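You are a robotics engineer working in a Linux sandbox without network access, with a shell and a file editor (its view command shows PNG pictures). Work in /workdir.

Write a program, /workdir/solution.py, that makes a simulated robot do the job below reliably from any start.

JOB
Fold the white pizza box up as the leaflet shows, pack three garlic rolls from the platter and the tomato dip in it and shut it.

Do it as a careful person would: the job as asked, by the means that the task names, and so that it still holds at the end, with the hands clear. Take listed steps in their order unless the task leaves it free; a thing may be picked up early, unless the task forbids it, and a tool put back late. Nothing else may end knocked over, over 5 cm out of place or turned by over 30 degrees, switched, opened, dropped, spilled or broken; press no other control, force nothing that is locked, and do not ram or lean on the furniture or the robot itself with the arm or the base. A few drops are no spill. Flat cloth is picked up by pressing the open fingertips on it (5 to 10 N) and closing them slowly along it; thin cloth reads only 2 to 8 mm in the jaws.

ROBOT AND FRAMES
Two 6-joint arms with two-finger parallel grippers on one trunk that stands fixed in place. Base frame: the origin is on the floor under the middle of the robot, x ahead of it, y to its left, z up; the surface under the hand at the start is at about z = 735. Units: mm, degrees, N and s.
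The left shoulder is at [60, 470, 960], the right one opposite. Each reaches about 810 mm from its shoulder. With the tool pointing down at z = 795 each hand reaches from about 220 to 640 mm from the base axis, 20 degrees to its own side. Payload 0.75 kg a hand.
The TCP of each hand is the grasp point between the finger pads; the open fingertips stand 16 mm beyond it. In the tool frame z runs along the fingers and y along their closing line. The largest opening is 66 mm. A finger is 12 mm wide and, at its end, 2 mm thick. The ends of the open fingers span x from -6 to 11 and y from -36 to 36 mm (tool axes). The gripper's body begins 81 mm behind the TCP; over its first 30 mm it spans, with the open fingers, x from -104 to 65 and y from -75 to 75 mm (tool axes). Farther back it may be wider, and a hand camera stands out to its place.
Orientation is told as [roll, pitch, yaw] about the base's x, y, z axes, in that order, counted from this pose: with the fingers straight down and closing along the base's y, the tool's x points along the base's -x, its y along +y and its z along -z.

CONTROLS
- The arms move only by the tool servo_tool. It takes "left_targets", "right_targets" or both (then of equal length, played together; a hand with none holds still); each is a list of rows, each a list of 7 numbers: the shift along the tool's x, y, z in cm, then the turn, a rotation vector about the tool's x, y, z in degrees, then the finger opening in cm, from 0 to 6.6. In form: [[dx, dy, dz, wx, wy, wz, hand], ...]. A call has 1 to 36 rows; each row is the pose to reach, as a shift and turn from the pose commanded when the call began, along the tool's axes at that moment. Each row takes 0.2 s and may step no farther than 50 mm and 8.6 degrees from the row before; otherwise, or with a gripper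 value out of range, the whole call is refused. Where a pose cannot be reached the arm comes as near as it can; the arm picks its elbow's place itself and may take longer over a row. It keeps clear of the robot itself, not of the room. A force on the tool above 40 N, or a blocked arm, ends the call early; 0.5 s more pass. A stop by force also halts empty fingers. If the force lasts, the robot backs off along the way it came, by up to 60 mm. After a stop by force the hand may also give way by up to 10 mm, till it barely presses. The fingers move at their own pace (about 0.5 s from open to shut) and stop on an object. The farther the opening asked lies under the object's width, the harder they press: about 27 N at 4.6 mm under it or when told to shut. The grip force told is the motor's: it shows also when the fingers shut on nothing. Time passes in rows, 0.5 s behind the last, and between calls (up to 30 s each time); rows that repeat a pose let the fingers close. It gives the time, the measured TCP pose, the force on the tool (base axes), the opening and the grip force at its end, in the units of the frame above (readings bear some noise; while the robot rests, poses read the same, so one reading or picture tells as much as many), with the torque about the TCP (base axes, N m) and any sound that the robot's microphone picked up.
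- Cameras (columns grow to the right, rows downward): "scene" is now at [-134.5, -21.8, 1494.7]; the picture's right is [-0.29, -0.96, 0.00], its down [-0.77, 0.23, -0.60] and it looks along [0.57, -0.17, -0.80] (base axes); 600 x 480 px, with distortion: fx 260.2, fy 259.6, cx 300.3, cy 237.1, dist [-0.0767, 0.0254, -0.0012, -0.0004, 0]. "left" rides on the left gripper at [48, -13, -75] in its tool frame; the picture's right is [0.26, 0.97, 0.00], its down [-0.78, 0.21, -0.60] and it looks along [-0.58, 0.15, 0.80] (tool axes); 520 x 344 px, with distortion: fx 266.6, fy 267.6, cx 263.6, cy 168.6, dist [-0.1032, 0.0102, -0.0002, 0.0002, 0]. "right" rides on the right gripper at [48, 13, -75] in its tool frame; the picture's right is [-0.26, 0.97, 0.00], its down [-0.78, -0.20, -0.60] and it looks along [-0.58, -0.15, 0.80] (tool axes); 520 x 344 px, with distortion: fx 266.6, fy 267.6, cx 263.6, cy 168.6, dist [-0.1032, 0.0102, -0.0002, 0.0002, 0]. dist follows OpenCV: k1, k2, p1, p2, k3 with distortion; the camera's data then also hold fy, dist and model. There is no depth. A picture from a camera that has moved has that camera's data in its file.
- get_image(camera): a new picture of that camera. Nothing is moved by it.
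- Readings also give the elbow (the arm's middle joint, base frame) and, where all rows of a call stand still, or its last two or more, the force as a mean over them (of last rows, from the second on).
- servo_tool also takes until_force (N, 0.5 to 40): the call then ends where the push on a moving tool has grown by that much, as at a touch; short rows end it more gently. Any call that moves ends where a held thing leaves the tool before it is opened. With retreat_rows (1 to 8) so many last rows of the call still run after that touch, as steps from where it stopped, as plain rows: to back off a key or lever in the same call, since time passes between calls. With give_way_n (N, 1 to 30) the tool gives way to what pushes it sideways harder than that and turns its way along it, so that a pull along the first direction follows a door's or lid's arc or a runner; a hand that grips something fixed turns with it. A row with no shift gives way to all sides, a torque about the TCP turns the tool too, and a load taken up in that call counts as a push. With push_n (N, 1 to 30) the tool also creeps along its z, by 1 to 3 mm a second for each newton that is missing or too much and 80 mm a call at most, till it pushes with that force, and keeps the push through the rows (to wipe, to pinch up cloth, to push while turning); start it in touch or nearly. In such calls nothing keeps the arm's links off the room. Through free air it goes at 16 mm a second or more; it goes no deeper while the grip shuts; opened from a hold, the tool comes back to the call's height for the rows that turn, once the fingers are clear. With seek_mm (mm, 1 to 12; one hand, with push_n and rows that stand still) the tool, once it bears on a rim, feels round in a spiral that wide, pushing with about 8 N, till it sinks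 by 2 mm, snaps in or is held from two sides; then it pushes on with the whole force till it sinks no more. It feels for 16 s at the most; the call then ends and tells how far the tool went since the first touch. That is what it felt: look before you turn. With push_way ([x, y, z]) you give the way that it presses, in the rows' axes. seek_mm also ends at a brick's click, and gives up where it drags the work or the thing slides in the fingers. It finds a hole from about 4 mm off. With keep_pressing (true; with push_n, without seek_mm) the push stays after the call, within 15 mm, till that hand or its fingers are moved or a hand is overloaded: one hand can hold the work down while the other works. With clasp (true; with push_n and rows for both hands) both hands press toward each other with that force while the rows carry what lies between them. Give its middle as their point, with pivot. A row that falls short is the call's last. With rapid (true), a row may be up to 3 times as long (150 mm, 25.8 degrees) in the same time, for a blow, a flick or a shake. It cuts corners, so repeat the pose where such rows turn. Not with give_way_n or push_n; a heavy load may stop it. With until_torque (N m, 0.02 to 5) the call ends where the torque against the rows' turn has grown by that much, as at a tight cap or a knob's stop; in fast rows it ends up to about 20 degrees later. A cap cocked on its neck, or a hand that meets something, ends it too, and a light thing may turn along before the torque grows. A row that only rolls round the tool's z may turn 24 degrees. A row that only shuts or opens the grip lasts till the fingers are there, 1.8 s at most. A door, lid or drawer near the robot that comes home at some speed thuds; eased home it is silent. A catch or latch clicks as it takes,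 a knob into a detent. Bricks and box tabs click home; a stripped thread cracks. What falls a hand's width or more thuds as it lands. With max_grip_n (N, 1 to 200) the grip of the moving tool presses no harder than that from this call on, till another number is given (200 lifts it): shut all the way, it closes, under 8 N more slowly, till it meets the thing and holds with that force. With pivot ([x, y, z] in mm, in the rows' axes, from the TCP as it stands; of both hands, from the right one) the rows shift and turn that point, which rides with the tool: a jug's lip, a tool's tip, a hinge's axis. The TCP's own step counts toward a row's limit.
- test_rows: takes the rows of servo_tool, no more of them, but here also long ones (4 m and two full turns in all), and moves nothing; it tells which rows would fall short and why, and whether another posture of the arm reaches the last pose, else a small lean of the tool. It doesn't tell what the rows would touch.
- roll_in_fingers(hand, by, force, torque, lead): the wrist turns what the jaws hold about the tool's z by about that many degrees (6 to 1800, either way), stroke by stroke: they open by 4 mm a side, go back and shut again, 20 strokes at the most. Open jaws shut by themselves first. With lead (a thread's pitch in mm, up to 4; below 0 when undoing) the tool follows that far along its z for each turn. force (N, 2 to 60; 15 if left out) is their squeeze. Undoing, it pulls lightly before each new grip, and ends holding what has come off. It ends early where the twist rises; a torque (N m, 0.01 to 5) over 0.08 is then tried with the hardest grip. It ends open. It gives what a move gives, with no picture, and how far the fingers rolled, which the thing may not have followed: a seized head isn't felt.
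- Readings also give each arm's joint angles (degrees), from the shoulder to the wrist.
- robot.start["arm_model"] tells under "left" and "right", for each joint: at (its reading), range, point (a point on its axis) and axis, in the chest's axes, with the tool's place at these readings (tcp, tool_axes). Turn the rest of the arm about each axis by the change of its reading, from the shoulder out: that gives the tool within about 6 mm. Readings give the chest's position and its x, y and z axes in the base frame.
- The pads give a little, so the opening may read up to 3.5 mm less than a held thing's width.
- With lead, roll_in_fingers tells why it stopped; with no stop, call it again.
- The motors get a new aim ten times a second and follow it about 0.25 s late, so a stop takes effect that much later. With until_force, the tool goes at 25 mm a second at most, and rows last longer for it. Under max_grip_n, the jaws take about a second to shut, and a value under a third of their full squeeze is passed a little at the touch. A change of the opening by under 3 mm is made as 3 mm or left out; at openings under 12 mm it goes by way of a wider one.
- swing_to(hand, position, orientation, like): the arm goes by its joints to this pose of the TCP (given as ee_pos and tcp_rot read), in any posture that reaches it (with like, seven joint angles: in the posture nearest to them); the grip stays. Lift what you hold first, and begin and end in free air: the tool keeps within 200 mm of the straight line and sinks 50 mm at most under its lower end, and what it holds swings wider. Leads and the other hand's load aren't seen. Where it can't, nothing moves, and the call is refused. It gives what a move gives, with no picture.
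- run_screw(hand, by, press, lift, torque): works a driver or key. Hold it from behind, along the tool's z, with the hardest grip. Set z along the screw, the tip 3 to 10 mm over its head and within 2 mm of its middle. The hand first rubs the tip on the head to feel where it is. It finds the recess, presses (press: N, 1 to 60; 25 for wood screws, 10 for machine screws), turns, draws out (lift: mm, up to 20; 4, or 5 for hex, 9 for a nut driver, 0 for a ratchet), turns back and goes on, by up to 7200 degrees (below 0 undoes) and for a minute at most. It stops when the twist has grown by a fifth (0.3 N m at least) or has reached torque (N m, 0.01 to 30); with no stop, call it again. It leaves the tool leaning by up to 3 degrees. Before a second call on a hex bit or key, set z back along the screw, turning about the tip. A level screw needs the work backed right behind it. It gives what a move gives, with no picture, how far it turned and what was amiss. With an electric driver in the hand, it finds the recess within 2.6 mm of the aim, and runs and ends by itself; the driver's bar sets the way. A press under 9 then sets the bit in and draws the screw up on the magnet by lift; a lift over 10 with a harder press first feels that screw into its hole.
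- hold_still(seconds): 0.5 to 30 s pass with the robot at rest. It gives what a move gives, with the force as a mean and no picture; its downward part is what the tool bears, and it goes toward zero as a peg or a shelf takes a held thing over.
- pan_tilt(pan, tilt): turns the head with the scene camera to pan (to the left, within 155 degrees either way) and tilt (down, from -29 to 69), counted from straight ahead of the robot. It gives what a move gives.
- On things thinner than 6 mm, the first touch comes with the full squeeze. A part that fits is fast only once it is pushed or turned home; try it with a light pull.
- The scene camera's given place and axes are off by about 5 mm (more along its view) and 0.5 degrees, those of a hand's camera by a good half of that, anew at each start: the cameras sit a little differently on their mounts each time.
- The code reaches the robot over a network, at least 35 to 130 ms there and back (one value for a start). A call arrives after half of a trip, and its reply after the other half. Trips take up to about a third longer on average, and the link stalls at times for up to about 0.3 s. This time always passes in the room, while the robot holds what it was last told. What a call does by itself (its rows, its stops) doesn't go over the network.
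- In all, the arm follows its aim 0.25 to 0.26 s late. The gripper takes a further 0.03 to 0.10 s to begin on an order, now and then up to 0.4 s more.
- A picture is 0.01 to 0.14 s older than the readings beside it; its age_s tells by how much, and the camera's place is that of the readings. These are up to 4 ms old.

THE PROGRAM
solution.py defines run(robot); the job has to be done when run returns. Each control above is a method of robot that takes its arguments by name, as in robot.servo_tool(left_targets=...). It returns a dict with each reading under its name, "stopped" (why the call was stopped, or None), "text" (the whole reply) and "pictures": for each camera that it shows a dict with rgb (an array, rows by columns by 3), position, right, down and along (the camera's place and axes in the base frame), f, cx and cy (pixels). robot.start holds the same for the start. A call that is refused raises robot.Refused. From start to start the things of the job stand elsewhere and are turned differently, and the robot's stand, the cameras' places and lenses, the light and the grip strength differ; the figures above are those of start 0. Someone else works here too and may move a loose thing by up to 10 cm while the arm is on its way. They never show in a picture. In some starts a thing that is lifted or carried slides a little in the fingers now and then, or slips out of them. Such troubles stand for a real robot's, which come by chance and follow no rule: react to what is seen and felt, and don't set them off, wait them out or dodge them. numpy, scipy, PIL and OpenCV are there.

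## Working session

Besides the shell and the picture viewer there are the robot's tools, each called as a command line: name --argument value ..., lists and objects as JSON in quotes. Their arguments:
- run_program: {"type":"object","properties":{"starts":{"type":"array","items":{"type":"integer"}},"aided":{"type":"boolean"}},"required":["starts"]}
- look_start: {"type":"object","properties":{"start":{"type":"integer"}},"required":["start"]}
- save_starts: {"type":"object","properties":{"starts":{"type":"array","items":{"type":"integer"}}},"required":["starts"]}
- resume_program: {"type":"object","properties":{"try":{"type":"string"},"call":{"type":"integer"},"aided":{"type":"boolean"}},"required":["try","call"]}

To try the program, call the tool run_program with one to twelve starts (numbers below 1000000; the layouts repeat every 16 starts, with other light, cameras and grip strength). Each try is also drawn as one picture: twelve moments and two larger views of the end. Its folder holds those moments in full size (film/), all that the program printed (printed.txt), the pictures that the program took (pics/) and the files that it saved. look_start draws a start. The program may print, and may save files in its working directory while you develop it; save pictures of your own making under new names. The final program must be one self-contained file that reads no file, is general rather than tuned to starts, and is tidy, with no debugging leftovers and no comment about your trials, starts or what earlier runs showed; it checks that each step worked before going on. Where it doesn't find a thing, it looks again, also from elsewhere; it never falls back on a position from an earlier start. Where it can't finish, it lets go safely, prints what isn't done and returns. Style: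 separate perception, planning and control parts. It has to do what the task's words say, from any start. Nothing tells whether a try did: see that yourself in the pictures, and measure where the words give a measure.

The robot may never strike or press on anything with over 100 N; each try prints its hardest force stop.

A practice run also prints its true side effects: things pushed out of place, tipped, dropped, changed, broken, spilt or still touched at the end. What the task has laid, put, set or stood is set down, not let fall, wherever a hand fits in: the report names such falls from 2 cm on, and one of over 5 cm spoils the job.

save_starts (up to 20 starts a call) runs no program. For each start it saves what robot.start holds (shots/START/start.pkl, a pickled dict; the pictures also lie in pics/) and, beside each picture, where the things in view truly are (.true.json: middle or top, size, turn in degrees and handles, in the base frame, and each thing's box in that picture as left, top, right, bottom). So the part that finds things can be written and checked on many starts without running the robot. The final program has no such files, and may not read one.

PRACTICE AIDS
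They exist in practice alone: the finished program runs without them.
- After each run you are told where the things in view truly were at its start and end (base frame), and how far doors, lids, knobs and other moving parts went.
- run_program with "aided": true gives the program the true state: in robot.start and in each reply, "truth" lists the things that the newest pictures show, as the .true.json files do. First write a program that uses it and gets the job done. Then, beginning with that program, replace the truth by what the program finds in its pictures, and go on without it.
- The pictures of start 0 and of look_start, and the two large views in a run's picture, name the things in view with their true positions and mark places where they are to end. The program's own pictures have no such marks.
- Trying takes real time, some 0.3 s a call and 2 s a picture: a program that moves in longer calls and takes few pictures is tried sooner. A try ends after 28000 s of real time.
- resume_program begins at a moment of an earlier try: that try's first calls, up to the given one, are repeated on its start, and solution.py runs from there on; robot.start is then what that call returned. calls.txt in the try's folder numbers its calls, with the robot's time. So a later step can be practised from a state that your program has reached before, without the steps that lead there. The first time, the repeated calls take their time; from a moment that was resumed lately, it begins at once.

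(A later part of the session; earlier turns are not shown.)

```bash
cd /workdir && sed -n 400,705p src/h_job.py
```

```text
        self.move(arm, [arm.goal.but(opening=0)], hold=4, max_grip_n=4)
        if arm.grip > 9:
            for opening in (16, 0):
                self.move(arm, [arm.goal.but(opening=opening)], hold=7, max_grip_n=4)
        for force in (5, 10, 14, 18):
            self.move(arm, [arm.goal.but(opening=0, force=-UP * force)], hold=4, max_grip_n=4)
            self.note("sink")
        return 5 < arm.reading.opening < 20

    def fold_front(self):
        creases, home = {"front": 18, "top": 15, "inner": 10}, {"front": 90, "top": 91, "inner": 89}
        arm, heard = self.left, self.motion.clicks
        self.hold_floor()
        for _ in range(7):
            if self.box.angles["top"] < 25:
                self.scoop_front()
                self.locate(100, creases, -20, -20, {"top": 2}, reach=0)
                continue
            if self.box.angles["front"] < 80:
                astride = self.roll_inner_wall()
            else:
                astride = self.move(arm, [astride_front(self.box, 26, 30, height) for height in (110, 65)], hold=1)
            shut = astride and self.pinch_home()
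            self.insist(arm, [arm.goal.but(opening=min(arm.reading.opening + 21, WIDE), force=(0, 0, 0))], hold=2, max_grip_n=200)
            self.rise(arm, 110, WIDE)
            if shut:
                self.press_down(arm, on_front_wall(self.box), 28)
                self.rise(arm, 70, WIDE)
            if self.motion.clicks >= heard + 2:
                break
            self.tracker.expect(self.box.but({"front": 52, "top": 52, "inner": 58}), 2, 1)
            self.locate(80, {name: 6 for name in creases}, -20, -25, home, reach=0)
        else:
            raise Failed("the tabs of the inner wall did not click in")
        self.rise(self.right, 110)
        self.park(self.right)
        self.tracker.expect(self.box.but({**home, **{name: 90 for name in PANELS if "side" in name or "front ear" in name}}), 3, 1)

    def raise_back(self):
        """Lift the lid by its flap, get under it, and push it up till the back wall stands; it sinks back part way."""
        arm = self.right
        for _ in range(3):
            self.press_down(self.left, on_front_wall(self.box), 22)
            if self.box.angles["back"] < 11:
                self.lift_lid()
            box, away = self.box, -self.box.axes[:, 1]

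            def under(back, lid, lean, gap, force=0.0):
                return behind_lid(box, back, lid, 141, lean, gap, force, WIDE)

            first = under(12, 0, 52, 14)
            self.move(arm, [first.but(away * 50 + UP * 110), first.but(away * 50 + UP * 10), first])
            self.note("under", arm=arm)
            self.move(arm, [under(*row, 1.5) for row in ((20, 4, 52, 10), (35, 8, 53, 6), (50, 9, 55, 2), (62, 10, 58, 0),
                                                        (75, 10, 61, 0), (88, 11, 64, 0), (90, 17, 64, 0))], step=14, hold=8)
            self.note("up", arm=arm)
            down = [under(*row) for row in ((75, 10, 61, 0), (60, 9, 58, 0), (45, 5, 55, 6), (34, 0, 52, 14))]
            self.insist(arm, [*down, down[-1].but(away * 80 + UP * 20)], step=22)
            self.rise(self.left, 90, WIDE)
            self.tracker.expect(box.but({"back": 37, "flap": box.angles["flap"] - 7}), 4, 2)
            self.park(arm)
            self.locate(-90, {"back": 14, "flap": 8}, -40, -5)
            if self.box.angles["back"] > 24:
                return
        raise Failed("the back wall would not rise")

    def lift_lid(self):
        arm = self.right
        self.move(arm, [astride_flap(self.box, 0, 46, height) for height in (120, 50)], hold=1)
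        self.tracker.look("right")
        self.note("over flap", arm=arm)
        box = self.box
        self.settle(arm, astride_flap(box, 0, 46, 38), 2.0, 1)
        self.move(arm, [astride_flap(box, 0, opening) for opening in (46, 20, 0)], step=14, hold=3, max_grip_n=12)
        self.note("pinch", arm=arm)
        if self.move(arm, [astride_flap(box, raised, 0) for raised in np.linspace(0, 60, 16)], hold=3, carrying=True):
            self.note("lifted", arm=arm)
            self.move(arm, [astride_flap(box, raised, 0) for raised in np.linspace(54, 19, 8)], carrying=True)
        held = arm.goal
        self.insist(arm, [held.but(opening=30), held.but(opening=46), held.but(-held.axes[:, 2] * 50, 46)], max_grip_n=200)
        self.note("let", arm=arm)

    def lower_lid(self):
        """Push the lid over till its wings are in, and leave it to the left hand."""
        left, right, box = self.left, self.right, self.box
        ahead = box.axes[:, 1]
        self.press_down(left, on_front_wall(box), 22)
        approach, over, low = lowering_path(box)
        self.move(right, approach, max_grip_n=200)
        self.note("behind", arm=right)
        self.move(right, over, step=12, hold=1)
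        self.note("over", arm=right)
        held = left.goal.but(force=(0, 0, 0))
        self.insist(left, [held.but(force=-UP * 8), held, held.but(ahead * 40 + UP * 12), held.but(ahead * 90 + UP * 60, WIDE)], step=20)
        self.move(right, [low], step=8, hold=1)
        self.note("low", arm=right)
        flap = box.angles["flap"]
        above = astride_flap_crease(box, 29, flap, gap=6)
        self.move(left, [above.but(UP * 70 + ahead * 30), above.but(UP * 30)])
        self.settle(left, above.but(UP * 20), 1.5, 1)
        self.move(left, [above, astride_flap_crease(box, 24, flap, gap=4)], step=8, hold=1)
        self.note("astride")

    def tuck_flap(self):
        """With the right hand as a stop behind the box, fold the flap in behind the front wall and press the lid flush."""
        left, right, box = self.left, self.right, self.box
        ahead, stop = box.axes[:, 1], behind_back_wall(box)
        self.move(right, [right.goal.but(UP * 12 - ahead * 10, force=(0, 0, 0)), stop.but(UP * 35 - ahead * 20), stop.but(-ahead * 12)], step=14)
        self.settle(right, stop, 1.0, 1)
        self.note("stop", arm=right)
        self.move(left, [astride_flap_crease(box, 24, flap, push=max(flap - 50, 0) / 20)
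                         for flap in np.linspace(box.angles["flap"], 113, 13)[1:]], step=6, swing=4, hold=1, max_grip_n=200)
        self.note("flap")
        for ajar in (18, 12):
            self.move(left, [astride_flap_crease(box, ajar, 113, push=3)], step=6, hold=1)
            self.note("tuck")
        rear = left.goal.tip(-1)
        self.move(left, [Pose.at_tip(rear, leaning(box, lean), opening, -1, -UP * 2) for lean, opening in ((16, 54), (6, 58))], step=6, swing=4)
        self.note("open")
        self.move(left, [on_shut_lid(box, 16, 2), on_shut_lid(box, 8, 3)], step=6, swing=4, until_force=14)
        self.note("press")
        if not self.motion.stopped:
            self.move(left, [on_shut_lid(box, 0, 8)], step=4, hold=10)
        self.note("press")
        self.rise(left, 100, WIDE)
        self.insist(right, [stop.but(UP * 20 - ahead * 30), stop.but(UP * 130 - ahead * 90)], step=20)
        self.park(right)

    def shut(self):
        for _ in range(3):
            self.lower_lid()
            self.tuck_flap()
            self.tracker.expect(self.box.but({"back": 89, "lid": 91, "flap": 89}), 4, 2)
            self.locate(0, {"lid": 5, "back": 3}, -40, -10, {"lid": 58, "flap": 55})
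            if self.box.angles["back"] + self.box.angles["lid"] > 174:
                return
        raise Failed("the lid would not stay shut")


class Packer(Folder):
    """The packing."""

    def inventory(self):
        """From above the box: the food in it, in its frame, and the food elsewhere within reach."""
        arm = self.right
        self.insist(arm, [over_slot(self.box, (20, 0, 150), 14, 150, WIDE)], hold=1, swing=8, max_grip_n=200)
        if not self.tracker.look("right", reach=18):
            self.park(arm)
            self.carry(PACK_BENCH)
            self.park(self.left)
        self.note("over box", arm=arm)
        view, box = self.tracker.view("scene"), self.box
        inside = {food: [box.local(place) for place in find_food(view, food, box.world((0, 0, 0)), 66, CARD)] for food in (ROLL, DIP)}
        return inside, {food: self.loose(view, food, vec(500, -250), 330) for food in (ROLL, DIP, UPTURNED)}

    def loose(self, view, food, centre, reach):
        """The food of a kind that a view shows outside the box and within the right arm's reach."""
        def outside(place):
            x, y, _ = self.box.local(place)
            return (abs(x) > 95 or not -150 < y < 95) and 200 < np.linalg.norm((place - SHOULDER["right"])[:2]) < 760 and place[0] > 215
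        return [place for place in find_food(view, food, centre, reach) if outside(place)]

    def sweep(self, food):
        """Search the table with the right hand's camera."""
        for x, y in ((420, -250), (600, -250), (580, -430), (380, -430), (560, -60)):
            point = vec(x, y, TABLE)
            way = point - SHOULDER["right"]
            self.insist(self.right, [watching(point, np.degrees(np.arctan2(way[1], way[0])), 230, -10)], hold=1, swing=8)
            found = self.loose(self.tracker.view("right"), food, point, 180)
            if found:
                return found
        return []

    def pick(self, food, place):
        """Close in on a piece of food, picture by picture, and take it gently. Gives where it stood, or None."""
        arm = self.right
        self.move(arm, [over_food(place, 170, WIDE)], swing=8)
        height = 110
        for _ in range(5):
            self.move(arm, [over_food(place, height, WIDE)], hold=1)
            view = self.tracker.view("right")
            found = self.loose(view, food, place, 130)
            if not found:
                if height == 110:
                    return None
                height = 110
                continue
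            nearest = min(found, key=lambda other: np.linalg.norm(other - place))
            ground = ground_under(view, nearest)
            pixel = view.project(nearest + UP * food.height)
            nearest = view.at_height(pixel, TABLE + ground + food.height)[0] - UP * food.height
            moved, place = np.linalg.norm(nearest - place), nearest
            self.note("food %s moved %.0f" % (place.round(), moved), arm=arm)
            if height < 110 and moved < 14:
                break
            height = 45 if moved < 40 else 110
        else:
            return None
        self.settle(arm, over_food(place, 30, WIDE), 1.5, 2)
        self.move(arm, [over_food(place, 0, WIDE)], step=10, hold=1)
        self.move(arm, [over_food(place, 0, 0)], hold=6, max_grip_n=6 if food is UPTURNED else 3)
        self.note("grip", arm=arm)
        if 30 < arm.reading.opening < 54 and self.move(arm, [over_food(place, 72, 0)], step=18, carrying=True):
            return place
        self.insist(arm, [arm.goal.but(opening=WIDE)], hold=2)
        return None

    def turn_over(self, place):
        """Pass the upturned dip from the right hand to the left, which so gets it upright. Gives whether it has it."""
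        left, right, lid = self.left, self.right, MEETING
        held = handing_over(place)
        if not self.move(right, [right.goal.but(UP * 110), held], swing=6, hold=1, carrying=True):
            return False
        self.note("held out", arm=right)
        for gap in (90, 50):
            self.move(left, [taking_over(lid, gap, WIDE)], hold=1)
            lid = find_lid(self.tracker.view("left"), EY)
            self.note("lid %s" % lid)
            if lid is None or np.linalg.norm(lid - MEETING) > 40:
                break
        else:
            self.settle(left, taking_over(lid, 32, WIDE), 1.5, 2)
            self.move(left, [taking_over(lid, 0, WIDE)], step=8, hold=1)
            self.move(left, [taking_over(lid, 0, 0)], hold=6, max_grip_n=6)
            self.note("taken")
            if 30 < left.reading.opening < 54:
                self.insist(right, [held.but(opening=WIDE)] * 4 + [held.but(-EY * 90, WIDE), PARKED["right"]], step=20)
                return True
        self.insist(left, [left.goal.but(opening=WIDE)] * 4 + [left.goal.but(EY * 90, WIDE), PARKED["left"]], step=20)
        return False

    def put(self, arm, slot, pitch):
        """Set the food that a hand holds down in the box. Gives whether it stayed in the hand till there."""
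        down = self.move(arm, [over_slot(self.box, slot, pitch, 76, 0)], step=22, hold=1, carrying=True) and arm.reading.opening > 25
        if down:
            seen = self.tracker.look(arm.name, reach=18) or self.tracker.look("scene", reach=18) or self.tracker.find()
            self.note("over slot", arm=arm)
            box = self.box
            if seen:
                self.settle(arm, over_slot(box, slot, pitch, 60, 0), 1.5, 2)
            down = self.move(arm, [over_slot(box, slot, pitch, -1, 0)], step=8, hold=1, carrying=True) and arm.reading.opening > 25
            self.note("down", arm=arm)
        released = arm.goal.but(UP, max(arm.reading.opening, 40) + 8)
        self.insist(arm, [released] * 3 + [released.but(UP * 60), released.but(UP * 100, WIDE)], step=15)
        self.tracker.expect(None, 4, 2)
        return down

    def pack(self):
        """Pack piece by piece till all is seen in the box. A dip that has slipped may lie upside down, or on its side."""
        self.park(self.left)
        missed, on_its_side = [], False
        for _ in range(12):
            inside, outside = self.inventory()
            self.note("inside %s outside %s" % ([np.round(p[:2]).tolist() for f in inside for p in inside[f]], [len(outside[f]) for f in outside]))
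            lacking = 3 - len(inside[ROLL])
            if lacking <= 0 and (inside[DIP] or on_its_side):
                self.park(self.right)
                return
            for food in (ROLL,) if lacking > 0 else (DIP, UPTURNED):
                places = [place for place in outside[food] if all(np.linalg.norm(place - other) > 20 for other in missed)] or self.sweep(food)
                if places:
                    break
            else:
                raise Failed(f"no further {food.name} was found")
            guess = max(places[:max(lacking, 1)], key=lambda place: place[0])
            place = self.pick(food, guess)
            x, y, heading = free_slot(inside[ROLL] + inside[DIP])
            if place is None:
                missed.append(guess)
                self.rise(self.right, 90)
            elif food is UPTURNED and self.turn_over(place):
                self.put(self.left, (x, y, heading - 180), 22)
                self.park(self.left)
            else:
                pitch = pitch_for(place)
                on_its_side = self.put(self.right, (x, y, heading), max(pitch - 16, min(pitch + 8, 12))) and food is UPTURNED
        raise Failed("the food could not all be packed")


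# ----------------------------------------------------------------------------------------------
# The job
# ----------------------------------------------------------------------------------------------

def steps_of(worker, start):
    return [("find the blank", lambda: worker.survey(start)),
            ("slide it within reach", lambda: worker.slide(TRAY_BENCH)),
            ("fold the sides up", worker.fold_sides),
            ("fold the ears in", worker.fold_ears),
            ("fold the front wall and lock the inner wall", worker.fold_front),
            ("crease the wings and the flap", lambda: (worker.carry(LID_BENCH), worker.fold_wings_and_flap())),
            ("raise the back wall and the lid", lambda: (worker.carry(SHUT_BENCH), worker.raise_back())),
            ("pack the rolls and the dip", lambda: (worker.carry(PACK_BENCH), worker.pack())),
            ("shut the lid", lambda: (worker.carry(SHUT_BENCH), worker.shut()))]


def run(robot):
    worker = Packer(robot, robot.start)
    steps = steps_of(worker, robot.start)
    for index, (_, step) in enumerate(steps):
        try:
            step()
        except (Failed, robot.Refused) as problem:
            worker.let_go()
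            print(f"Stopped: {problem}. Not done: {'; '.join(name for name, _ in steps[index:])}.")
            return
    print("The box is folded, packed and shut.")
```

```bash
cd /workdir && cat tmp/s1.py; cat dev/x19.py; cat dev/harness.py; cat mk.sh; cat dev/lg.sh; ls runs | tail -60
```

```text
exec(open('dev/vis.py').read())
import os
for d in sorted(glob.glob('runs/04[3457]_*'))+sorted(glob.glob('runs/054_*')):
    run=d[5:].replace('_start','.')
    if not os.path.exists(d+'/out.pkl'): continue
    log=load(run); F=pickle.load(open(d+'/fits.pkl','rb')); t=None; rows=[]
    for i,(name,k,r,st) in enumerate(log):
        t=true_box(r.get('truth'),t); rows.append((' '.join(st or []),dict(t.angles),r.get('text','')))
    sc=[i for i,r in enumerate(rows) if 'scoop_front' in r[0]]; ro=[i for i,r in enumerate(rows) if 'roll_inner' in r[0]]
    if not sc or not ro: continue
    ro=[i for j,i in enumerate(ro) if i-ro[0]-j<3]
    a=rows[sc[0]][1]; est=F['snaps'][sc[0]]['angles']; b=rows[ro[0]][1]; c=rows[ro[-1]][1]
    ears=sum('turn_ear' in r[0] for r in rows)
    clicks=[i for i,r in enumerate(rows) if 'click' in r[2].split('heard')[-1] and 'heard' in r[2]]
    print('%-8s Sn %.1f (est %.1f) Sf %.1f (est %.1f) | scoop Tmax %3.0f -> %.1f %.1f | roll end T %3.0f I %3.0f -> %.1f %.1f | earcalls %d click %s'%(run,a['near side'],est['near side'],a['far side'],est['far side'],max(rows[i][1]['top'] for i in sc if i<ro[0]),b['near side'],b['far side'],c['top'],c['inner'],c['near side'],c['far side'],ears,clicks[0]-ro[-1] if clicks else None))
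@guarded
def run(D):
    D.only=ONLY[4]; arm=D.left; D.right.goal=D.right.goal.but(opening=0,force=-UP*26); D.right.aim.opening=0
    D.note('start'); D.note('right',arm=D.right); say('tip in estimate',D.box.local(arm.pose.tip()),fmt(D.box))
    move=D.move
    def mv(a,poses,**k):
        r=move(a,poses,**k); D.note('  move %s'%sys._getframe(1).f_lineno); return r
    D.move=mv
    say(D.pinch_home())
    D.insist(arm, [arm.goal.but(opening=min(arm.reading.opening + 21, WIDE), force=(0, 0, 0))], hold=2, max_grip_n=200); D.note('open')
    D.rise(arm,110,WIDE); D.note('up')
    for t in D.R.log[-1][2]['truth']:
        if 'now' in t: say(t['name'],t['now'])


# ---------------- development harness (not part of the final program) ----------------
import pickle, sys, time
LOG=[]
def say(*a): LOG.append(' '.join(map(str,a)))
np.set_printoptions(precision=1, suppress=True, linewidth=220)
TRUE={'right side':'near side','left side':'far side','right front ear':'near front ear','left front ear':'far front ear','right back ear':'near back ear','left back ear':'far back ear','front wall':'front','wall top':'top','inner wall':'inner','back wall':'back','lid':'lid','right lid wing':'near wing','left lid wing':'far wing','lid flap':'flap'}
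ABBR={'near side':'Sn','far side':'Sf','near front ear':'Efn','far front ear':'Eff','near back ear':'Ebn','far back ear':'Ebf','front':'F','top':'T','inner':'I','back':'B','lid':'L','near wing':'Wn','far wing':'Wf','flap':'P','floor':'_'}
def true_box(things,old=None):
    b=old.copy() if old else Box(0,0,0); b.z=getattr(old,'z',0); b.tilt=getattr(old,'tilt',0); b.fresh=set()
    for t in things or []:
        if t['name']=='white pizza box': b.x,b.y,b.yaw=*t['centre'][:2],wrap(t['yaw']+180); b.z=t['centre'][2]-736; b.tilt=t['tilt']
        elif t['name'][16:] in TRUE: b.angles[TRUE[t['name'][16:]]]=t['now']; b.fresh.add(TRUE[t['name'][16:]])
    return b
def fmt(b,only=None):
    return '(%.0f,%.0f,%.0f%s) '%(b.x,b.y,b.yaw,' z%d t%d'%(b.z,b.tilt) if getattr(b,'z',0)>1 or getattr(b,'tilt',0)>1 else '')+' '.join('%s%s%.0f'%(ABBR[k],'=' if k in getattr(b,'fresh',[k]) else '~',v) for k,v in b.angles.items() if abs(v)>1.5 and (only is None or k in only))
class Logged:
    def __init__(s,robot):
        s._r=robot; s.start=robot.start; s.Refused=robot.Refused; s.log=[]; s.snap=None; s.snaps={}; s.n=RESUME['n'] if 'RESUME' in globals() else 0; s.truth=true_box(robot.start.get('truth')); s.time=robot.start.get('time',0)
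        s.log.append(('start',{},robot.start,None))
    def __getattr__(s,name):
        f=getattr(s._r,name)
        def call(**k):
            if s.snap: s.snaps[s.n]=s.snap()
            r=f(**k); s.n+=name!='test_rows'; s.truth=true_box(r.get('truth'),s.truth); s.time=r.get('time',s.time)
            fr=sys._getframe(1); st=[]
            while fr and len(st)<7:
                st.append('%s:%d'%(fr.f_code.co_name,fr.f_lineno)); fr=fr.f_back
            st=[x for x in st if x.split(':')[0] not in('play','move','<lambda>')][:4]
            s.log.append((name,k,r,st))
            if r.get('stopped') and 'as was asked' not in r['stopped']: say('   STOP',s.n,st[:2],r['stopped'][11:80])
            for l in r.get('text','').split('\n'):
                if 'out of reach' in l: say('   SHORT',s.n,st[:3],l[:5],l[55:140])
                if 'heard' in l: say('   SOUND',s.n,l[:80])
            return r
        return call
    def save(s): pickle.dump(s.log,open('out.pkl','wb'))
class Dev(Packer):
    """prints estimate against truth; with aid=True wrong angles are put right from the truth"""
    aid=False; only=None
    def __init__(s,robot):
        s.R=Logged(robot); st=dict(robot.start); s.dry=st.get('dry'); s.fits=[]
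        if 'RESUME' in globals(): st['arm_model']=RESUME['model']
        Packer.__init__(s,s.R,st); s.start=st; take=s.tracker.take; T=s.tracker
        s.R.snap=lambda: dict(state=T.state.tolist(),doubt=T.doubt.tolist(),angles={k:float(v) for k,v in T.angles.items()},
            arms={h:[[x.tolist() for x in (q.place,q.axes,np.array(q.opening),q.force)] for q in (a.aim,a.goal)]+[a.lag.tolist(),a.trim.tolist()] for h,a in s.motion.arms.items()})
        if 'RESUME' in globals():
            T.state,T.doubt,T.angles=np.array(RESUME['state']),np.array(RESUME['doubt']),dict(RESUME['angles'])
            for h,a in s.motion.arms.items():
                q=T.state[T.PART[h]]; a.calibrate(q[:6],q[6:9])
                if 'arms' in RESUME: q=RESUME['arms'][h]; a.aim,a.goal,a.lag,a.trim=Pose(*q[0]),Pose(*q[1]),np.array(q[2]),np.array(q[3])
        def logged_take(view,fit):
            before=s.tracker.box; e0=view.error.copy(); ok=take(view,fit) if not s.dry else True
            s.fits.append((s.R.n,view.place,view.axes,view.pivot,e0,fit.error,(before.x,before.y,before.yaw,before.angles),(fit.box.x,fit.box.y,fit.box.yaw,fit.box.angles),fit.count,fit.share,ok)); s.new=True
            return ok
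        s.tracker.take=logged_take; s.new=False; s.events=[]; s.inner=False
        def watch(name):
            f=getattr(T,name)
            def call(*a,**k):
                if s.inner: return f(*a,**k)
                s.inner=True; b=T.box; i=len(s.R.log)
                try: out=f(*a,**k)
                finally: s.inner=False
                if name=='expect':
                    q=a[0] if a else None
                    a=(None if q is None or (q.x,q.y,q.yaw)==(b.x,b.y,b.yaw) else (q.x,q.y,q.yaw), {} if q is None else {n:v for n,v in q.angles.items() if v!=b.angles[n]},*a[1:])
                s.events.append((name,[None if isinstance(x,dict) and 'rgb' in x else x for x in a],k,i,len(s.R.log),s.R.n))
                return out
            setattr(T,name,call)
        for name in ('expect','look','find','see_fingers'): watch(name)
        if s.dry: s.tracker.look=lambda *a,**k: True; s.tracker.find=lambda *a,**k: True
    def note(s,tag,crease=None,inset=0,arm=None):
        arm=arm or s.left; t=s.R.truth; b=s.box; line='%3d %3.0fs %s'%(s.R.n,s.R.time,tag)
        if s.new:
            s.new=False; f=s.fits[-1]; line+=' fit %d %.2f%s d(%.0f,%.0f,%.0f)'%(f[8],f[9],'' if f[10] else ' REJECTED',b.x-t.x,b.y-t.y,b.yaw-t.yaw)
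            for k,v in t.angles.items():
                if k in t.fresh and abs(v-b.angles[k])>6: line+=' !%s=%.0f'%(ABBR[k],b.angles[k])
        else:
            A=t.axes.T; p=t.local(arm.pose.tip(crease.inner if crease else 0))
            line+=' tip %s F %s T %s g %.0f/%.0f'%(p.round().astype(int),(A@arm.force).round().astype(int),(A@arm.torque).round(1),arm.reading.opening,arm.grip)
        say(line,'|',fmt(t,s.only))
    def save(s):
        open('log.txt','w').write('\n'.join(LOG)+'\n'); print(LOG[-1] if LOG else '')
        s.R.snaps[s.R.n]=s.R.snap(); s.R.save(); pickle.dump(dict(events=s.events,snaps=s.R.snaps,first=RESUME['n'] if 'RESUME' in globals() else 0,fits=s.fits,state=s.tracker.state,doubt=s.tracker.doubt),open('fits.pkl','wb'))
def guarded(f):
    def run(robot):
        D=Dev(robot)
        try: f(D)
        except Exception:
            import traceback; traceback.print_exc(file=sys.stdout if not D.dry else sys.stderr)
        finally: D.save()
    return run
ONLY=[[],[],['far side','near side','far front ear'],[k for k in PANELS if 'side' in k or k.endswith(' ear') or k=='inner'],['front','top','inner','far side','near side','far front ear','near front ear'],['flap','far wing','near wing'],['back','lid','flap'],['back'],['back','lid','flap','far wing','near wing']]
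def do_steps(D,first=0,last=9):
    for i,(name,step) in list(enumerate(steps_of(D,D.start)))[first:last]:
        D.only=ONLY[i]; say('## %d %s n=%d t=%.0f'%(i,name,D.R.n,D.R.time))
        try: step()
        except (Failed,D.R.Refused) as e:
            D.only=None; D.let_go(); D.note('FAILED %s: %s'%(name,e)); return
    D.only=None; D.R.get_image(camera='scene'); D.note('DONE')
# sh mk.sh START|RUN:CALL|- xN : solution.py = src + harness + experiment, then a dry run
s=$1; shift; cat src/*.py dev/harness.py $(for x in "$@"; do echo dev/$x.py; done) > solution.py
case $s in *:*) python3 dev/resume.py $s >> solution.py;; esac
[ "$s" = "-" ] || python3 dev/dry2.py $s
# sh dev/lg.sh RUN[.START] [sed-range] [width] : compact log
f=runs/$(echo $1 | sed 's/\./_start/')/log.txt; [ -f $f ] || f=$(ls runs/$1*/log.txt | head -1)
grep -v "held thing" $f | sed -e 's/ T \[[^]]*\]//' -e 's/  */ /g' -e 's/\[ /[/g' | sed -n "${2:-1,\$}p" | cut -c1-${3:-170}
043_start3
043_start5
043_start7
043_start8
044_start16
044_start17
044_start18
044_start21
044_start22
044_start24
044_start25
044_start27
044_start28
044_start29
044_start30
044_start31
045_start34
045_start35
045_start36
045_start37
045_start39
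045_start41
045_start42
045_start43
045_start44
045_start45
045_start46
045_start47
046_start45
047_start48
047_start49
047_start51
047_start53
047_start54
047_start55
047_start56
047_start57
047_start58
047_start61
047_start63
047_start79
048_start49
049_start49
050_start57
051_start31
052_start100
052_start101
052_start102
052_start103
052_start104
052_start105
052_start106
052_start107
052_start96
052_start97
052_start98
052_start99
054_start105
054_start97
055_start105
```

```bash
cd /workdir && python3 tmp/s1.py; sh dev/lg.sh 054.105 | sed -n '/## 3/,$p'
```

```text
043.11   Sn 92.0 (est 93.0) Sf 91.9 (est 91.5) | scoop Tmax  68 -> 92.0 91.4 | roll end T  19 I  74 -> 91.9 91.9 | earcalls 31 click None
043.13   Sn 91.8 (est 92.3) Sf 86.2 (est 86.3) | scoop Tmax  97 -> 91.4 90.4 | roll end T  80 I  99 -> 91.4 90.4 | earcalls 33 click -1
043.20   Sn 91.8 (est 93.0) Sf 86.8 (est 86.6) | scoop Tmax  92 -> 91.4 89.7 | roll end T  82 I  98 -> 91.4 90.0 | earcalls 31 click -5
043.3    Sn 91.6 (est 93.3) Sf 88.3 (est 88.4) | scoop Tmax  98 -> 91.4 90.0 | roll end T  80 I  99 -> 91.3 90.0 | earcalls 37 click -3
043.7    Sn 91.5 (est 93.3) Sf 90.1 (est 90.4) | scoop Tmax  97 -> 91.4 90.1 | roll end T  80 I  99 -> 91.4 90.1 | earcalls 35 click -4
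043.8    Sn 91.3 (est 92.9) Sf 89.8 (est 89.5) | scoop Tmax  97 -> 91.2 90.0 | roll end T  80 I  99 -> 91.2 90.0 | earcalls 35 click -2
044.16   Sn 88.9 (est 84.6) Sf 87.8 (est 87.9) | scoop Tmax  97 -> 88.5 90.0 | roll end T  98 I  59 -> 90.2 90.0 | earcalls 33 click 12
044.17   Sn 86.2 (est 86.6) Sf 89.0 (est 88.6) | scoop Tmax  96 -> 86.5 90.0 | roll end T  97 I  58 -> 90.1 90.0 | earcalls 33 click 6
044.18   Sn 92.0 (est 90.7) Sf 76.6 (est 77.4) | scoop Tmax  12 -> 90.1 76.6 | roll end T   7 I  18 -> 89.6 76.6 | earcalls 33 click None
044.21   Sn 84.6 (est 83.8) Sf 84.5 (est 83.9) | scoop Tmax  62 -> 84.3 84.5 | roll end T  53 I 103 -> 86.5 86.5 | earcalls 35 click None
044.22   Sn 90.9 (est 91.9) Sf 82.0 (est 82.5) | scoop Tmax  92 -> 90.9 84.2 | roll end T  97 I  58 -> 90.9 90.1 | earcalls 31 click 13
044.24   Sn 91.7 (est 91.2) Sf 83.4 (est 83.1) | scoop Tmax  71 -> 91.6 83.4 | roll end T  76 I  81 -> 91.5 88.1 | earcalls 35 click 18
044.25   Sn 91.0 (est 92.5) Sf 78.5 (est 79.1) | scoop Tmax  26 -> 90.0 81.2 | roll end T  37 I 116 -> 89.9 86.3 | earcalls 33 click None
044.27   Sn 87.1 (est 84.4) Sf 84.1 (est 84.9) | scoop Tmax  85 -> 86.5 84.2 | roll end T  96 I  57 -> 90.0 90.0 | earcalls 29 click 20
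044.28   Sn 90.5 (est 91.7) Sf 79.8 (est 79.3) | scoop Tmax  36 -> 89.6 82.1 | roll end T  34 I 122 -> 89.4 86.7 | earcalls 35 click None
044.29   Sn 91.4 (est 91.7) Sf 80.5 (est 80.9) | scoop Tmax  42 -> 89.6 83.0 | roll end T  38 I 115 -> 89.4 86.2 | earcalls 32 click None
044.30   Sn 84.8 (est 85.4) Sf 82.4 (est 82.4) | scoop Tmax  60 -> 84.2 83.2 | roll end T  13 I 111 -> 88.4 88.4 | earcalls 32 click None
044.31   Sn 92.0 (est 92.5) Sf 84.7 (est 85.3) | scoop Tmax  92 -> 91.4 89.4 | roll end T  97 I  58 -> 91.4 90.0 | earcalls 33 click 6
045.34   Sn 91.9 (est 92.7) Sf 88.4 (est 88.6) | scoop Tmax  91 -> 91.4 89.2 | roll end T  97 I  58 -> 91.4 90.0 | earcalls 39 click 5
045.35   Sn 92.0 (est 93.2) Sf 89.9 (est 90.6) | scoop Tmax  77 -> 91.8 89.9 | roll end T  97 I  57 -> 91.5 90.0 | earcalls 42 click 18
045.36   Sn 91.3 (est 92.1) Sf 89.4 (est 89.4) | scoop Tmax  96 -> 90.9 89.5 | roll end T  98 I  56 -> 90.9 90.0 | earcalls 42 click 20
045.37   Sn 91.9 (est 92.9) Sf 88.7 (est 87.9) | scoop Tmax  94 -> 91.5 89.8 | roll end T  97 I  60 -> 91.4 90.0 | earcalls 37 click 10
045.39   Sn 89.6 (est 90.3) Sf 89.5 (est 90.0) | scoop Tmax  92 -> 89.7 89.5 | roll end T  98 I  57 -> 90.0 90.0 | earcalls 35 click 18
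045.41   Sn 89.0 (est 89.5) Sf 88.5 (est 88.0) | scoop Tmax  97 -> 89.2 89.3 | roll end T  98 I  56 -> 90.0 90.0 | earcalls 37 click 12
045.42   Sn 91.9 (est 92.6) Sf 90.3 (est 90.5) | scoop Tmax  98 -> 91.4 90.3 | roll end T  98 I  56 -> 91.4 90.3 | earcalls 42 click 20
045.43   Sn 91.9 (est 92.7) Sf 86.2 (est 86.8) | scoop Tmax  98 -> 91.4 90.1 | roll end T  97 I  56 -> 91.4 90.0 | earcalls 33 click 22
045.44   Sn 90.4 (est 90.3) Sf 89.3 (est 88.9) | scoop Tmax  97 -> 90.3 90.0 | roll end T  98 I  58 -> 90.3 90.0 | earcalls 44 click 8
045.45   Sn 91.4 (est 92.3) Sf 88.7 (est 88.8) | scoop Tmax  97 -> 91.4 90.0 | roll end T  98 I  56 -> 91.3 90.1 | earcalls 37 click None
045.46   Sn 90.5 (est 89.9) Sf 90.7 (est 90.8) | scoop Tmax  97 -> 90.1 90.6 | roll end T  98 I  56 -> 90.1 90.6 | earcalls 39 click 22
045.47   Sn 89.9 (est 90.6) Sf 88.2 (est 88.3) | scoop Tmax  96 -> 89.9 89.5 | roll end T  97 I  55 -> 90.0 90.1 | earcalls 37 click None
047.48   Sn 91.3 (est 91.1) Sf 90.1 (est 90.1) | scoop Tmax  97 -> 91.1 90.1 | roll end T  98 I  56 -> 91.0 90.1 | earcalls 42 click 33
047.49   Sn 92.0 (est 92.2) Sf 87.0 (est 86.5) | scoop Tmax   8 -> 92.0 86.8 | roll end T  10 I  20 -> 92.0 86.8 | earcalls 39 click None
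047.51   Sn 91.9 (est 94.2) Sf 91.3 (est 91.7) | scoop Tmax  97 -> 91.4 91.3 | roll end T  98 I  58 -> 91.4 91.3 | earcalls 52 click 15
047.53   Sn 91.9 (est 92.6) Sf 86.0 (est 85.3) | scoop Tmax  93 -> 91.4 89.9 | roll end T  98 I  58 -> 91.4 90.0 | earcalls 41 click 22
047.54   Sn 91.6 (est 92.7) Sf 87.7 (est 88.2) | scoop Tmax  96 -> 90.5 89.6 | roll end T  97 I  58 -> 90.4 90.0 | earcalls 37 click 35
047.55   Sn 91.2 (est 91.9) Sf 86.2 (est 86.7) | scoop Tmax  98 -> 90.6 90.2 | roll end T  98 I  55 -> 90.5 90.2 | earcalls 44 click 13
047.56   Sn 91.6 (est 92.4) Sf 90.0 (est 90.3) | scoop Tmax  98 -> 91.4 90.0 | roll end T  98 I  56 -> 91.4 90.0 | earcalls 44 click 38
047.57   Sn 92.0 (est 92.6) Sf 89.6 (est 89.1) | scoop Tmax  10 -> 92.0 89.4 | roll end T  14 I 139 -> 92.0 89.9 | earcalls 39 click None
047.58   Sn 90.8 (est 91.7) Sf 90.4 (est 90.0) | scoop Tmax  96 -> 90.7 90.4 | roll end T  98 I  56 -> 90.7 90.4 | earcalls 33 click 13
047.61   Sn 92.0 (est 92.6) Sf 86.7 (est 86.9) | scoop Tmax  89 -> 91.5 89.2 | roll end T  98 I  55 -> 91.4 90.0 | earcalls 39 click 15
047.63   Sn 90.6 (est 91.9) Sf 91.1 (est 91.2) | scoop Tmax  97 -> 90.0 90.6 | roll end T  97 I  57 -> 90.0 90.5 | earcalls 54 click 33
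047.79   Sn 91.2 (est 91.9) Sf 86.5 (est 86.8) | scoop Tmax  87 -> 90.8 89.0 | roll end T  98 I  58 -> 90.8 90.0 | earcalls 37 click 13
054.105  Sn 90.6 (est 91.4) Sf 90.1 (est 89.8) | scoop Tmax  98 -> 90.6 89.9 | roll end T  97 I  57 -> 90.5 90.0 | earcalls 42 click 18
054.97   Sn 92.0 (est 92.9) Sf 90.0 (est 90.1) | scoop Tmax  89 -> 91.5 89.7 | roll end T  98 I  55 -> 91.4 90.0 | earcalls 42 click 16
## 3 fold the ears in n=125 t=216
127 223s hover inner fit 51 0.84 d(2,-2,0) | (396,187,6) Sf=89 Eff=-40 Ebf=-40 Sn=90 Efn=-41 Ebn=-41
130 228s down tip [0 132 4] F [2 0 30] g 66/0 | (396,187,6) Sf=89 Eff=-40 Ebf=-40 Sn=90 Efn=-41 Ebn=-41
131 229s squeeze tip [0 134 4] F [3 5 28] g 62/6 | (396,188,6) Sf=89 Eff=-40 Ebf=-40 Sn=90 Efn=-41 Ebn=-41
133 233s lean 12 p29 tip [-1 135 4] F [4 4 20] g 56/10 | (396,188,6) I=7 Sf=89 Eff=-40 Ebf=-40 Sn=90 Efn=-41 Ebn=-41
134 235s lean 24 p27 tip [-1 134 4] F [1 6 30] g 55/9 | (396,188,6) I=14 Sf=89 Eff=-40 Ebf=-40 Sn=90 Efn=-41 Ebn=-41
135 237s lean 36 p30 tip [-1 134 5] F [4 1 22] g 40/0 | (396,189,6) I=3 Sf=89 Eff=-40 Ebf=-40 Sn=90 Efn=-41 Ebn=-41
138 242s set fit 65 0.90 d(4,-2,-0) | (395,188,7) I=3 Sf=89 Eff=-40 Ebf=-40 Sn=90 Efn=-41 Ebn=-41
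141 247s down tip [4 133 5] F [-3 1 28] g 66/0 | (395,188,7) I=3 Sf=89 Eff=-40 Ebf=-40 Sn=90 Efn=-41 Ebn=-41
142 249s squeeze tip [4 135 4] F [-4 5 27] g 54/12 | (395,190,7) I=3 Sf=89 Eff=-40 Ebf=-40 Sn=90 Efn=-41 Ebn=-41
144 252s lean 9 p23 tip [4 136 4] F [-3 5 24] g 54/11 | (395,189,7) I=13 Sf=89 Eff=-40 Ebf=-40 Sn=90 Efn=-41 Ebn=-41
145 254s lean 18 p20 tip [4 136 4] F [-6 8 30] g 54/11 | (395,189,7) I=20 Sf=89 Eff=-40 Ebf=-40 Sn=90 Efn=-41 Ebn=-41
146 255s lean 27 p20 tip [4 136 5] F [-5 6 26] g 53/10 | (395,189,7) I=28 Sf=89 Eff=-40 Ebf=-40 Sn=90 Efn=-41 Ebn=-41
149 260s set fit 59 0.88 d(5,-2,0) | (395,189,7) I=8 Sf=89 Eff=-40 Ebf=-40 Sn=90 Efn=-41 Ebn=-41
153 267s hold tip [8 -269 7] F [4 2 22] g 39/0 | (395,189,7) I=8 Sf~89 Eff=-40 Ebf~-40 Sn~90 Efn=-41 Ebn~-41
155 269s inspect fit 215 0.87 d(2,-1,-1) | (395,189,7) I~8 Sf=89 Eff~-40 Ebf~-40 Sn=90 Efn=-41 Ebn=-41
158 278s fork tip [116 -116 30] F [-3 2 1] g 4/0 | (395,189,7) I~8 Sf=88 Eff=-40 Ebf=-42 Sn~90 Efn~-41 Ebn=-41
160 287s ear tip [72 -35 35] F [-3 2 3] g 5/5 | (395,189,7) I~8 Sf=85 Eff=-40 Ebf=161 Sn=90 Efn~-41 Ebn~-41
164 294s square tip [42 -82 43] F [-1 2 12] g 2/32 | (395,188,7) I~8 Sf=82 Eff=-40 Ebf=88 Sn=90 Efn~-41 Ebn=-41
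167 297s inspect fit 199 0.92 d(2,-1,-1) | (395,188,7) I~8 Sf=82 Eff~-40 Ebf=88 Sn=90 Efn=-41 Ebn=-41
170 308s fork tip [-116 -112 28] F [0 3 2] g 4/1 | (395,188,7) I~8 Sf~82 Eff~-40 Ebf=88 Sn=88 Efn=-41 Ebn=-47
171 315s ear tip [-70 -34 35] F [3 -2 -2] g 5/4 | (395,188,7 z2 t1) I~8 Sf=83 Eff~-40 Ebf=88 Sn=80 Efn=-41 Ebn=162
175 322s square tip [-28 -81 37] F [-4 7 6] g 2/32 | (395,188,7 z2 t1) I~8 Sf=83 Eff~-40 Ebf=88 Sn=91 Efn=-41 Ebn=88
178 326s inspect fit 188 0.87 d(2,-1,-1) | (395,188,7) I~8 Sf=83 Eff~-40 Ebf=88 Sn=90 Efn=-41 Ebn=88
181 336s fork tip [-115 113 28] F [2 -1 0] g 4/2 | (395,188,7) I=8 Sf~83 Eff~-40 Ebf~88 Sn=89 Efn=-46 Ebn~88
182 344s ear tip [-69 32 35] F [3 -2 -3] g 6/6 | (395,188,7 z2 t0) I=8 Sf~83 Eff~-40 Ebf~88 Sn=80 Efn=162 Ebn=88
186 351s square tip [-26 76 33] F [-4 5 6] g 2/32 | (395,188,7) I=8 Sf~83 Eff=-40 Ebf~88 Sn=91 Efn=91 Ebn~88
189 355s inspect fit 185 0.92 d(1,-2,-1) | (395,188,7) I~8 Sf=83 Eff~-40 Ebf~88 Sn=91 Efn=88 Ebn=88
192 365s fork tip [114 112 28] F [2 -1 -3] g 4/2 | (395,188,7) I=8 Sf=83 Eff=-35 Ebf~88 Sn~91 Efn=88 Ebn~88
193 372s ear tip [73 31 33] F [-4 3 3] g 5/6 | (394,188,7) I~8 Sf=82 Eff=160 Ebf=88 Sn~91 Efn=88 Ebn~88
197 379s square tip [40 76 38] F [-2 3 11] g 2/32 | (395,188,6) I=8 Sf=85 Eff=92 Ebf~88 Sn~91 Efn=88 Ebn~88
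200 383s inspect fit 131 0.93 d(2,-1,0) | (395,188,6) I~8 Sf~85 Eff=88 Ebf~88 Sn=91 Efn=88 Ebn=88
203 390s fork tip [37 79 34] F [0 0 1] g 4/0 | (395,188,6) I=8 Sf=85 Eff=88 Ebf~88 Sn~91 Efn=88 Ebn~88
204 392s square tip [33 77 28] F [-1 2 14] g 2/32 | (396,188,6) I=8 Sf=92 Eff=90 Ebf~88 Sn~91 Efn=88 Ebn~88
207 396s inspect fit 154 0.93 d(2,-1,0) | (396,188,6) I~8 Sf~90 Eff=88 Ebf~88 Sn=91 Efn=88 Ebn=88
## 4 fold the front wall and lock the inner wall n=208 t=400
210 402s inspect fit 112 0.85 d(1,-2,0) | (396,189,6) I=8 Sf~90 Eff=88 Sn=91 Efn=88
213 408s hold tip [5 -50 6] F [9 11 25] g 0/25 | (396,189,6) I=8 Sf=90 Eff=88 Sn=91 Efn=88
217 414s scoop fit 110 0.86 d(1,-1,0) | (396,188,6) I=8 Sf=90 Eff=88 Sn=91 Efn=88
218 415s scoop tip [2 153 47] F [2 0 -2] g 66/0 | (396,188,6) F=7 T=4 I=13 Sf=90 Eff=88 Sn=91 Efn=88
219 416s scoop tip [2 144 66] F [2 3 -3] g 66/1 | (396,188,6) F=16 T=8 I=17 Sf=90 Eff=88 Sn=91 Efn=88
220 418s scoop tip [4 130 79] F [2 3 -2] g 66/1 | (396,188,6) F=28 T=8 I=18 Sf=90 Eff=88 Sn=91 Efn=88
221 419s scoop tip [4 113 94] F [-1 3 -1] g 66/0 | (396,188,6) F=44 T=8 I=18 Sf=90 Eff=88 Sn=91 Efn=88
222 420s scoop tip [4 92 103] F [0 3 -3] g 66/0 | (396,188,6) F=59 T=8 I=17 Sf=90 Eff=88 Sn=91 Efn=88
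223 422s scoop tip [4 67 107] F [0 2 -2] g 66/1 | (396,188,6) F=76 T=6 I=16 Sf=90 Eff=89 Sn=91 Efn=89
224 423s scoop tip [7 47 107] F [-2 2 0] g 66/1 | (396,188,6) F=89 T=6 I=16 Sf=90 Eff=90 Sn=91 Efn=90
225 424s scoop tip [7 39 98] F [-4 5 5] g 66/0 | (396,188,6) F=90 T=16 I=24 Sf=90 Eff=90 Sn=91 Efn=90
226 426s scoop tip [7 30 89] F [-3 4 6] g 66/0 | (396,188,6) F=90 T=42 I=25 Sf=90 Eff=90 Sn=91 Efn=90
227 427s scoop tip [7 26 78] F [-3 3 5] g 66/0 | (396,188,6) F=90 T=68 I=24 Sf=90 Eff=90 Sn=91 Efn=90
228 428s scoop tip [8 24 65] F [-2 1 5] g 66/0 | (395,188,6) F=90 T=95 I=22 Sf=90 Eff=90 Sn=91 Efn=90
229 429s scoop tip [9 22 59] F [-4 1 6] g 65/0 | (395,188,6) F=90 T=98 I=27 Sf=90 Eff=90 Sn=91 Efn=90
233 435s inspect fit 108 0.74 d(2,-2,0) | (395,188,6) F=50 T=50 I=11 Sf=90 Eff=88 Sn=91 Efn=88
236 445s roll tip [1 127 66] F [-1 1 0] g 57/0 | (395,187,6) F=50 T=50 I=11 Sf=90 Eff=88 Sn=91 Efn=88
237 446s roll tip [1 102 64] F [-3 1 2] g 57/0 | (395,187,6) F=63 T=59 I=11 Sf=90 Eff=88 Sn=91 Efn=88
238 448s roll tip [1 85 57] F [-3 2 2] g 57/0 | (395,187,6) F=73 T=66 I=13 Sf=90 Eff=88 Sn=91 Efn=89
239 449s roll tip [3 68 53] F [-3 1 0] g 50/0 | (395,187,6) F=84 T=73 I=15 Sf=90 Eff=89 Sn=91 Efn=89
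240 450s roll tip [4 62 47] F [-4 3 2] g 50/0 | (395,187,6) F=90 T=81 I=16 Sf=90 Eff=90 Sn=90 Efn=90
241 452s roll tip [5 60 40] F [-3 3 3] g 50/0 | (395,187,6) F=90 T=91 I=18 Sf=90 Eff=90 Sn=90 Efn=90
242 453s roll tip [6 61 33] F [-2 3 3] g 46/0 | (395,187,6) F=89 T=97 I=23 Sf=90 Eff=90 Sn=90 Efn=90
243 454s roll tip [8 62 27] F [0 -2 4] g 40/2 | (395,187,6) F=90 T=98 I=34 Sf=90 Eff=90 Sn=90 Efn=90
244 455s roll tip [8 65 20] F [0 -1 3] g 38/0 | (395,187,6) F=90 T=98 I=44 Sf=90 Eff=90 Sn=90 Efn=90
245 457s roll tip [8 67 15] F [0 -1 3] g 31/1 | (395,187,6) F=90 T=98 I=54 Sf=90 Eff=90 Sn=90 Efn=90
246 458s roll tip [7 67 12] F [-2 1 3] g 30/1 | (395,187,6) F=90 T=97 I=57 Sf=90 Eff=90 Sn=90 Efn=90
247 459s shut tip [7 69 12] F [-2 2 2] g 26/5 | (395,187,6) F=89 T=97 I=62 Sf=90 Eff=90 Sn=90 Efn=90
248 461s shut tip [8 70 12] F [0 -2 3] g 24/18 | (395,187,6) F=89 T=94 I=67 Sf=90 Eff=90 Sn=90 Efn=90
251 465s shut tip [7 77 13] F [2 5 4] g 10/3 | (395,187,6) F=90 T=69 I=109 Sf=90 Eff=90 Sn=90 Efn=90
252 466s shut tip [7 77 13] F [1 1 0] g 8/24 | (395,187,6) F=90 T=70 I=110 Sf=90 Eff=90 Sn=90 Efn=90
253 467s shut tip [7 77 13] F [3 0 -2] g 8/24 | (395,187,6) F=90 T=70 I=110 Sf=90 Eff=90 Sn=90 Efn=90
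257 476s sink tip [6 77 13] F [1 -2 3] g 9/11 | (395,187,6) F=90 T=71 I=109 Sf=90 Eff=90 Sn=90 Efn=90
258 477s sink tip [7 77 13] F [3 -3 3] g 9/10 | (395,187,6) F=90 T=71 I=109 Sf=90 Eff=90 Sn=90 Efn=90
259 479s sink tip [6 77 13] F [4 -3 6] g 9/11 | (395,187,6) F=90 T=72 I=108 Sf=90 Eff=90 Sn=90 Efn=90
260 480s sink tip [6 77 12] F [4 -3 8] g 9/11 | (395,187,6) F=90 T=73 I=107 Sf=90 Eff=90 Sn=90 Efn=90
 SOUND 264 heard: click, click
265 489s hold tip [3 65 56] F [-2 0 29] g 0/22 | (395,187,6) F=90 T=94 I=86 Sf=90 Eff=90 Sn=90 Efn=90
269 496s DONE tip [2 67 129] F [2 -2 -2] g 66/0 | (395,187,6) F=90 T=93 I=87 Sf=90 Eff=90 Ebf=88 Sn=90 Efn=90 Ebn=88
```

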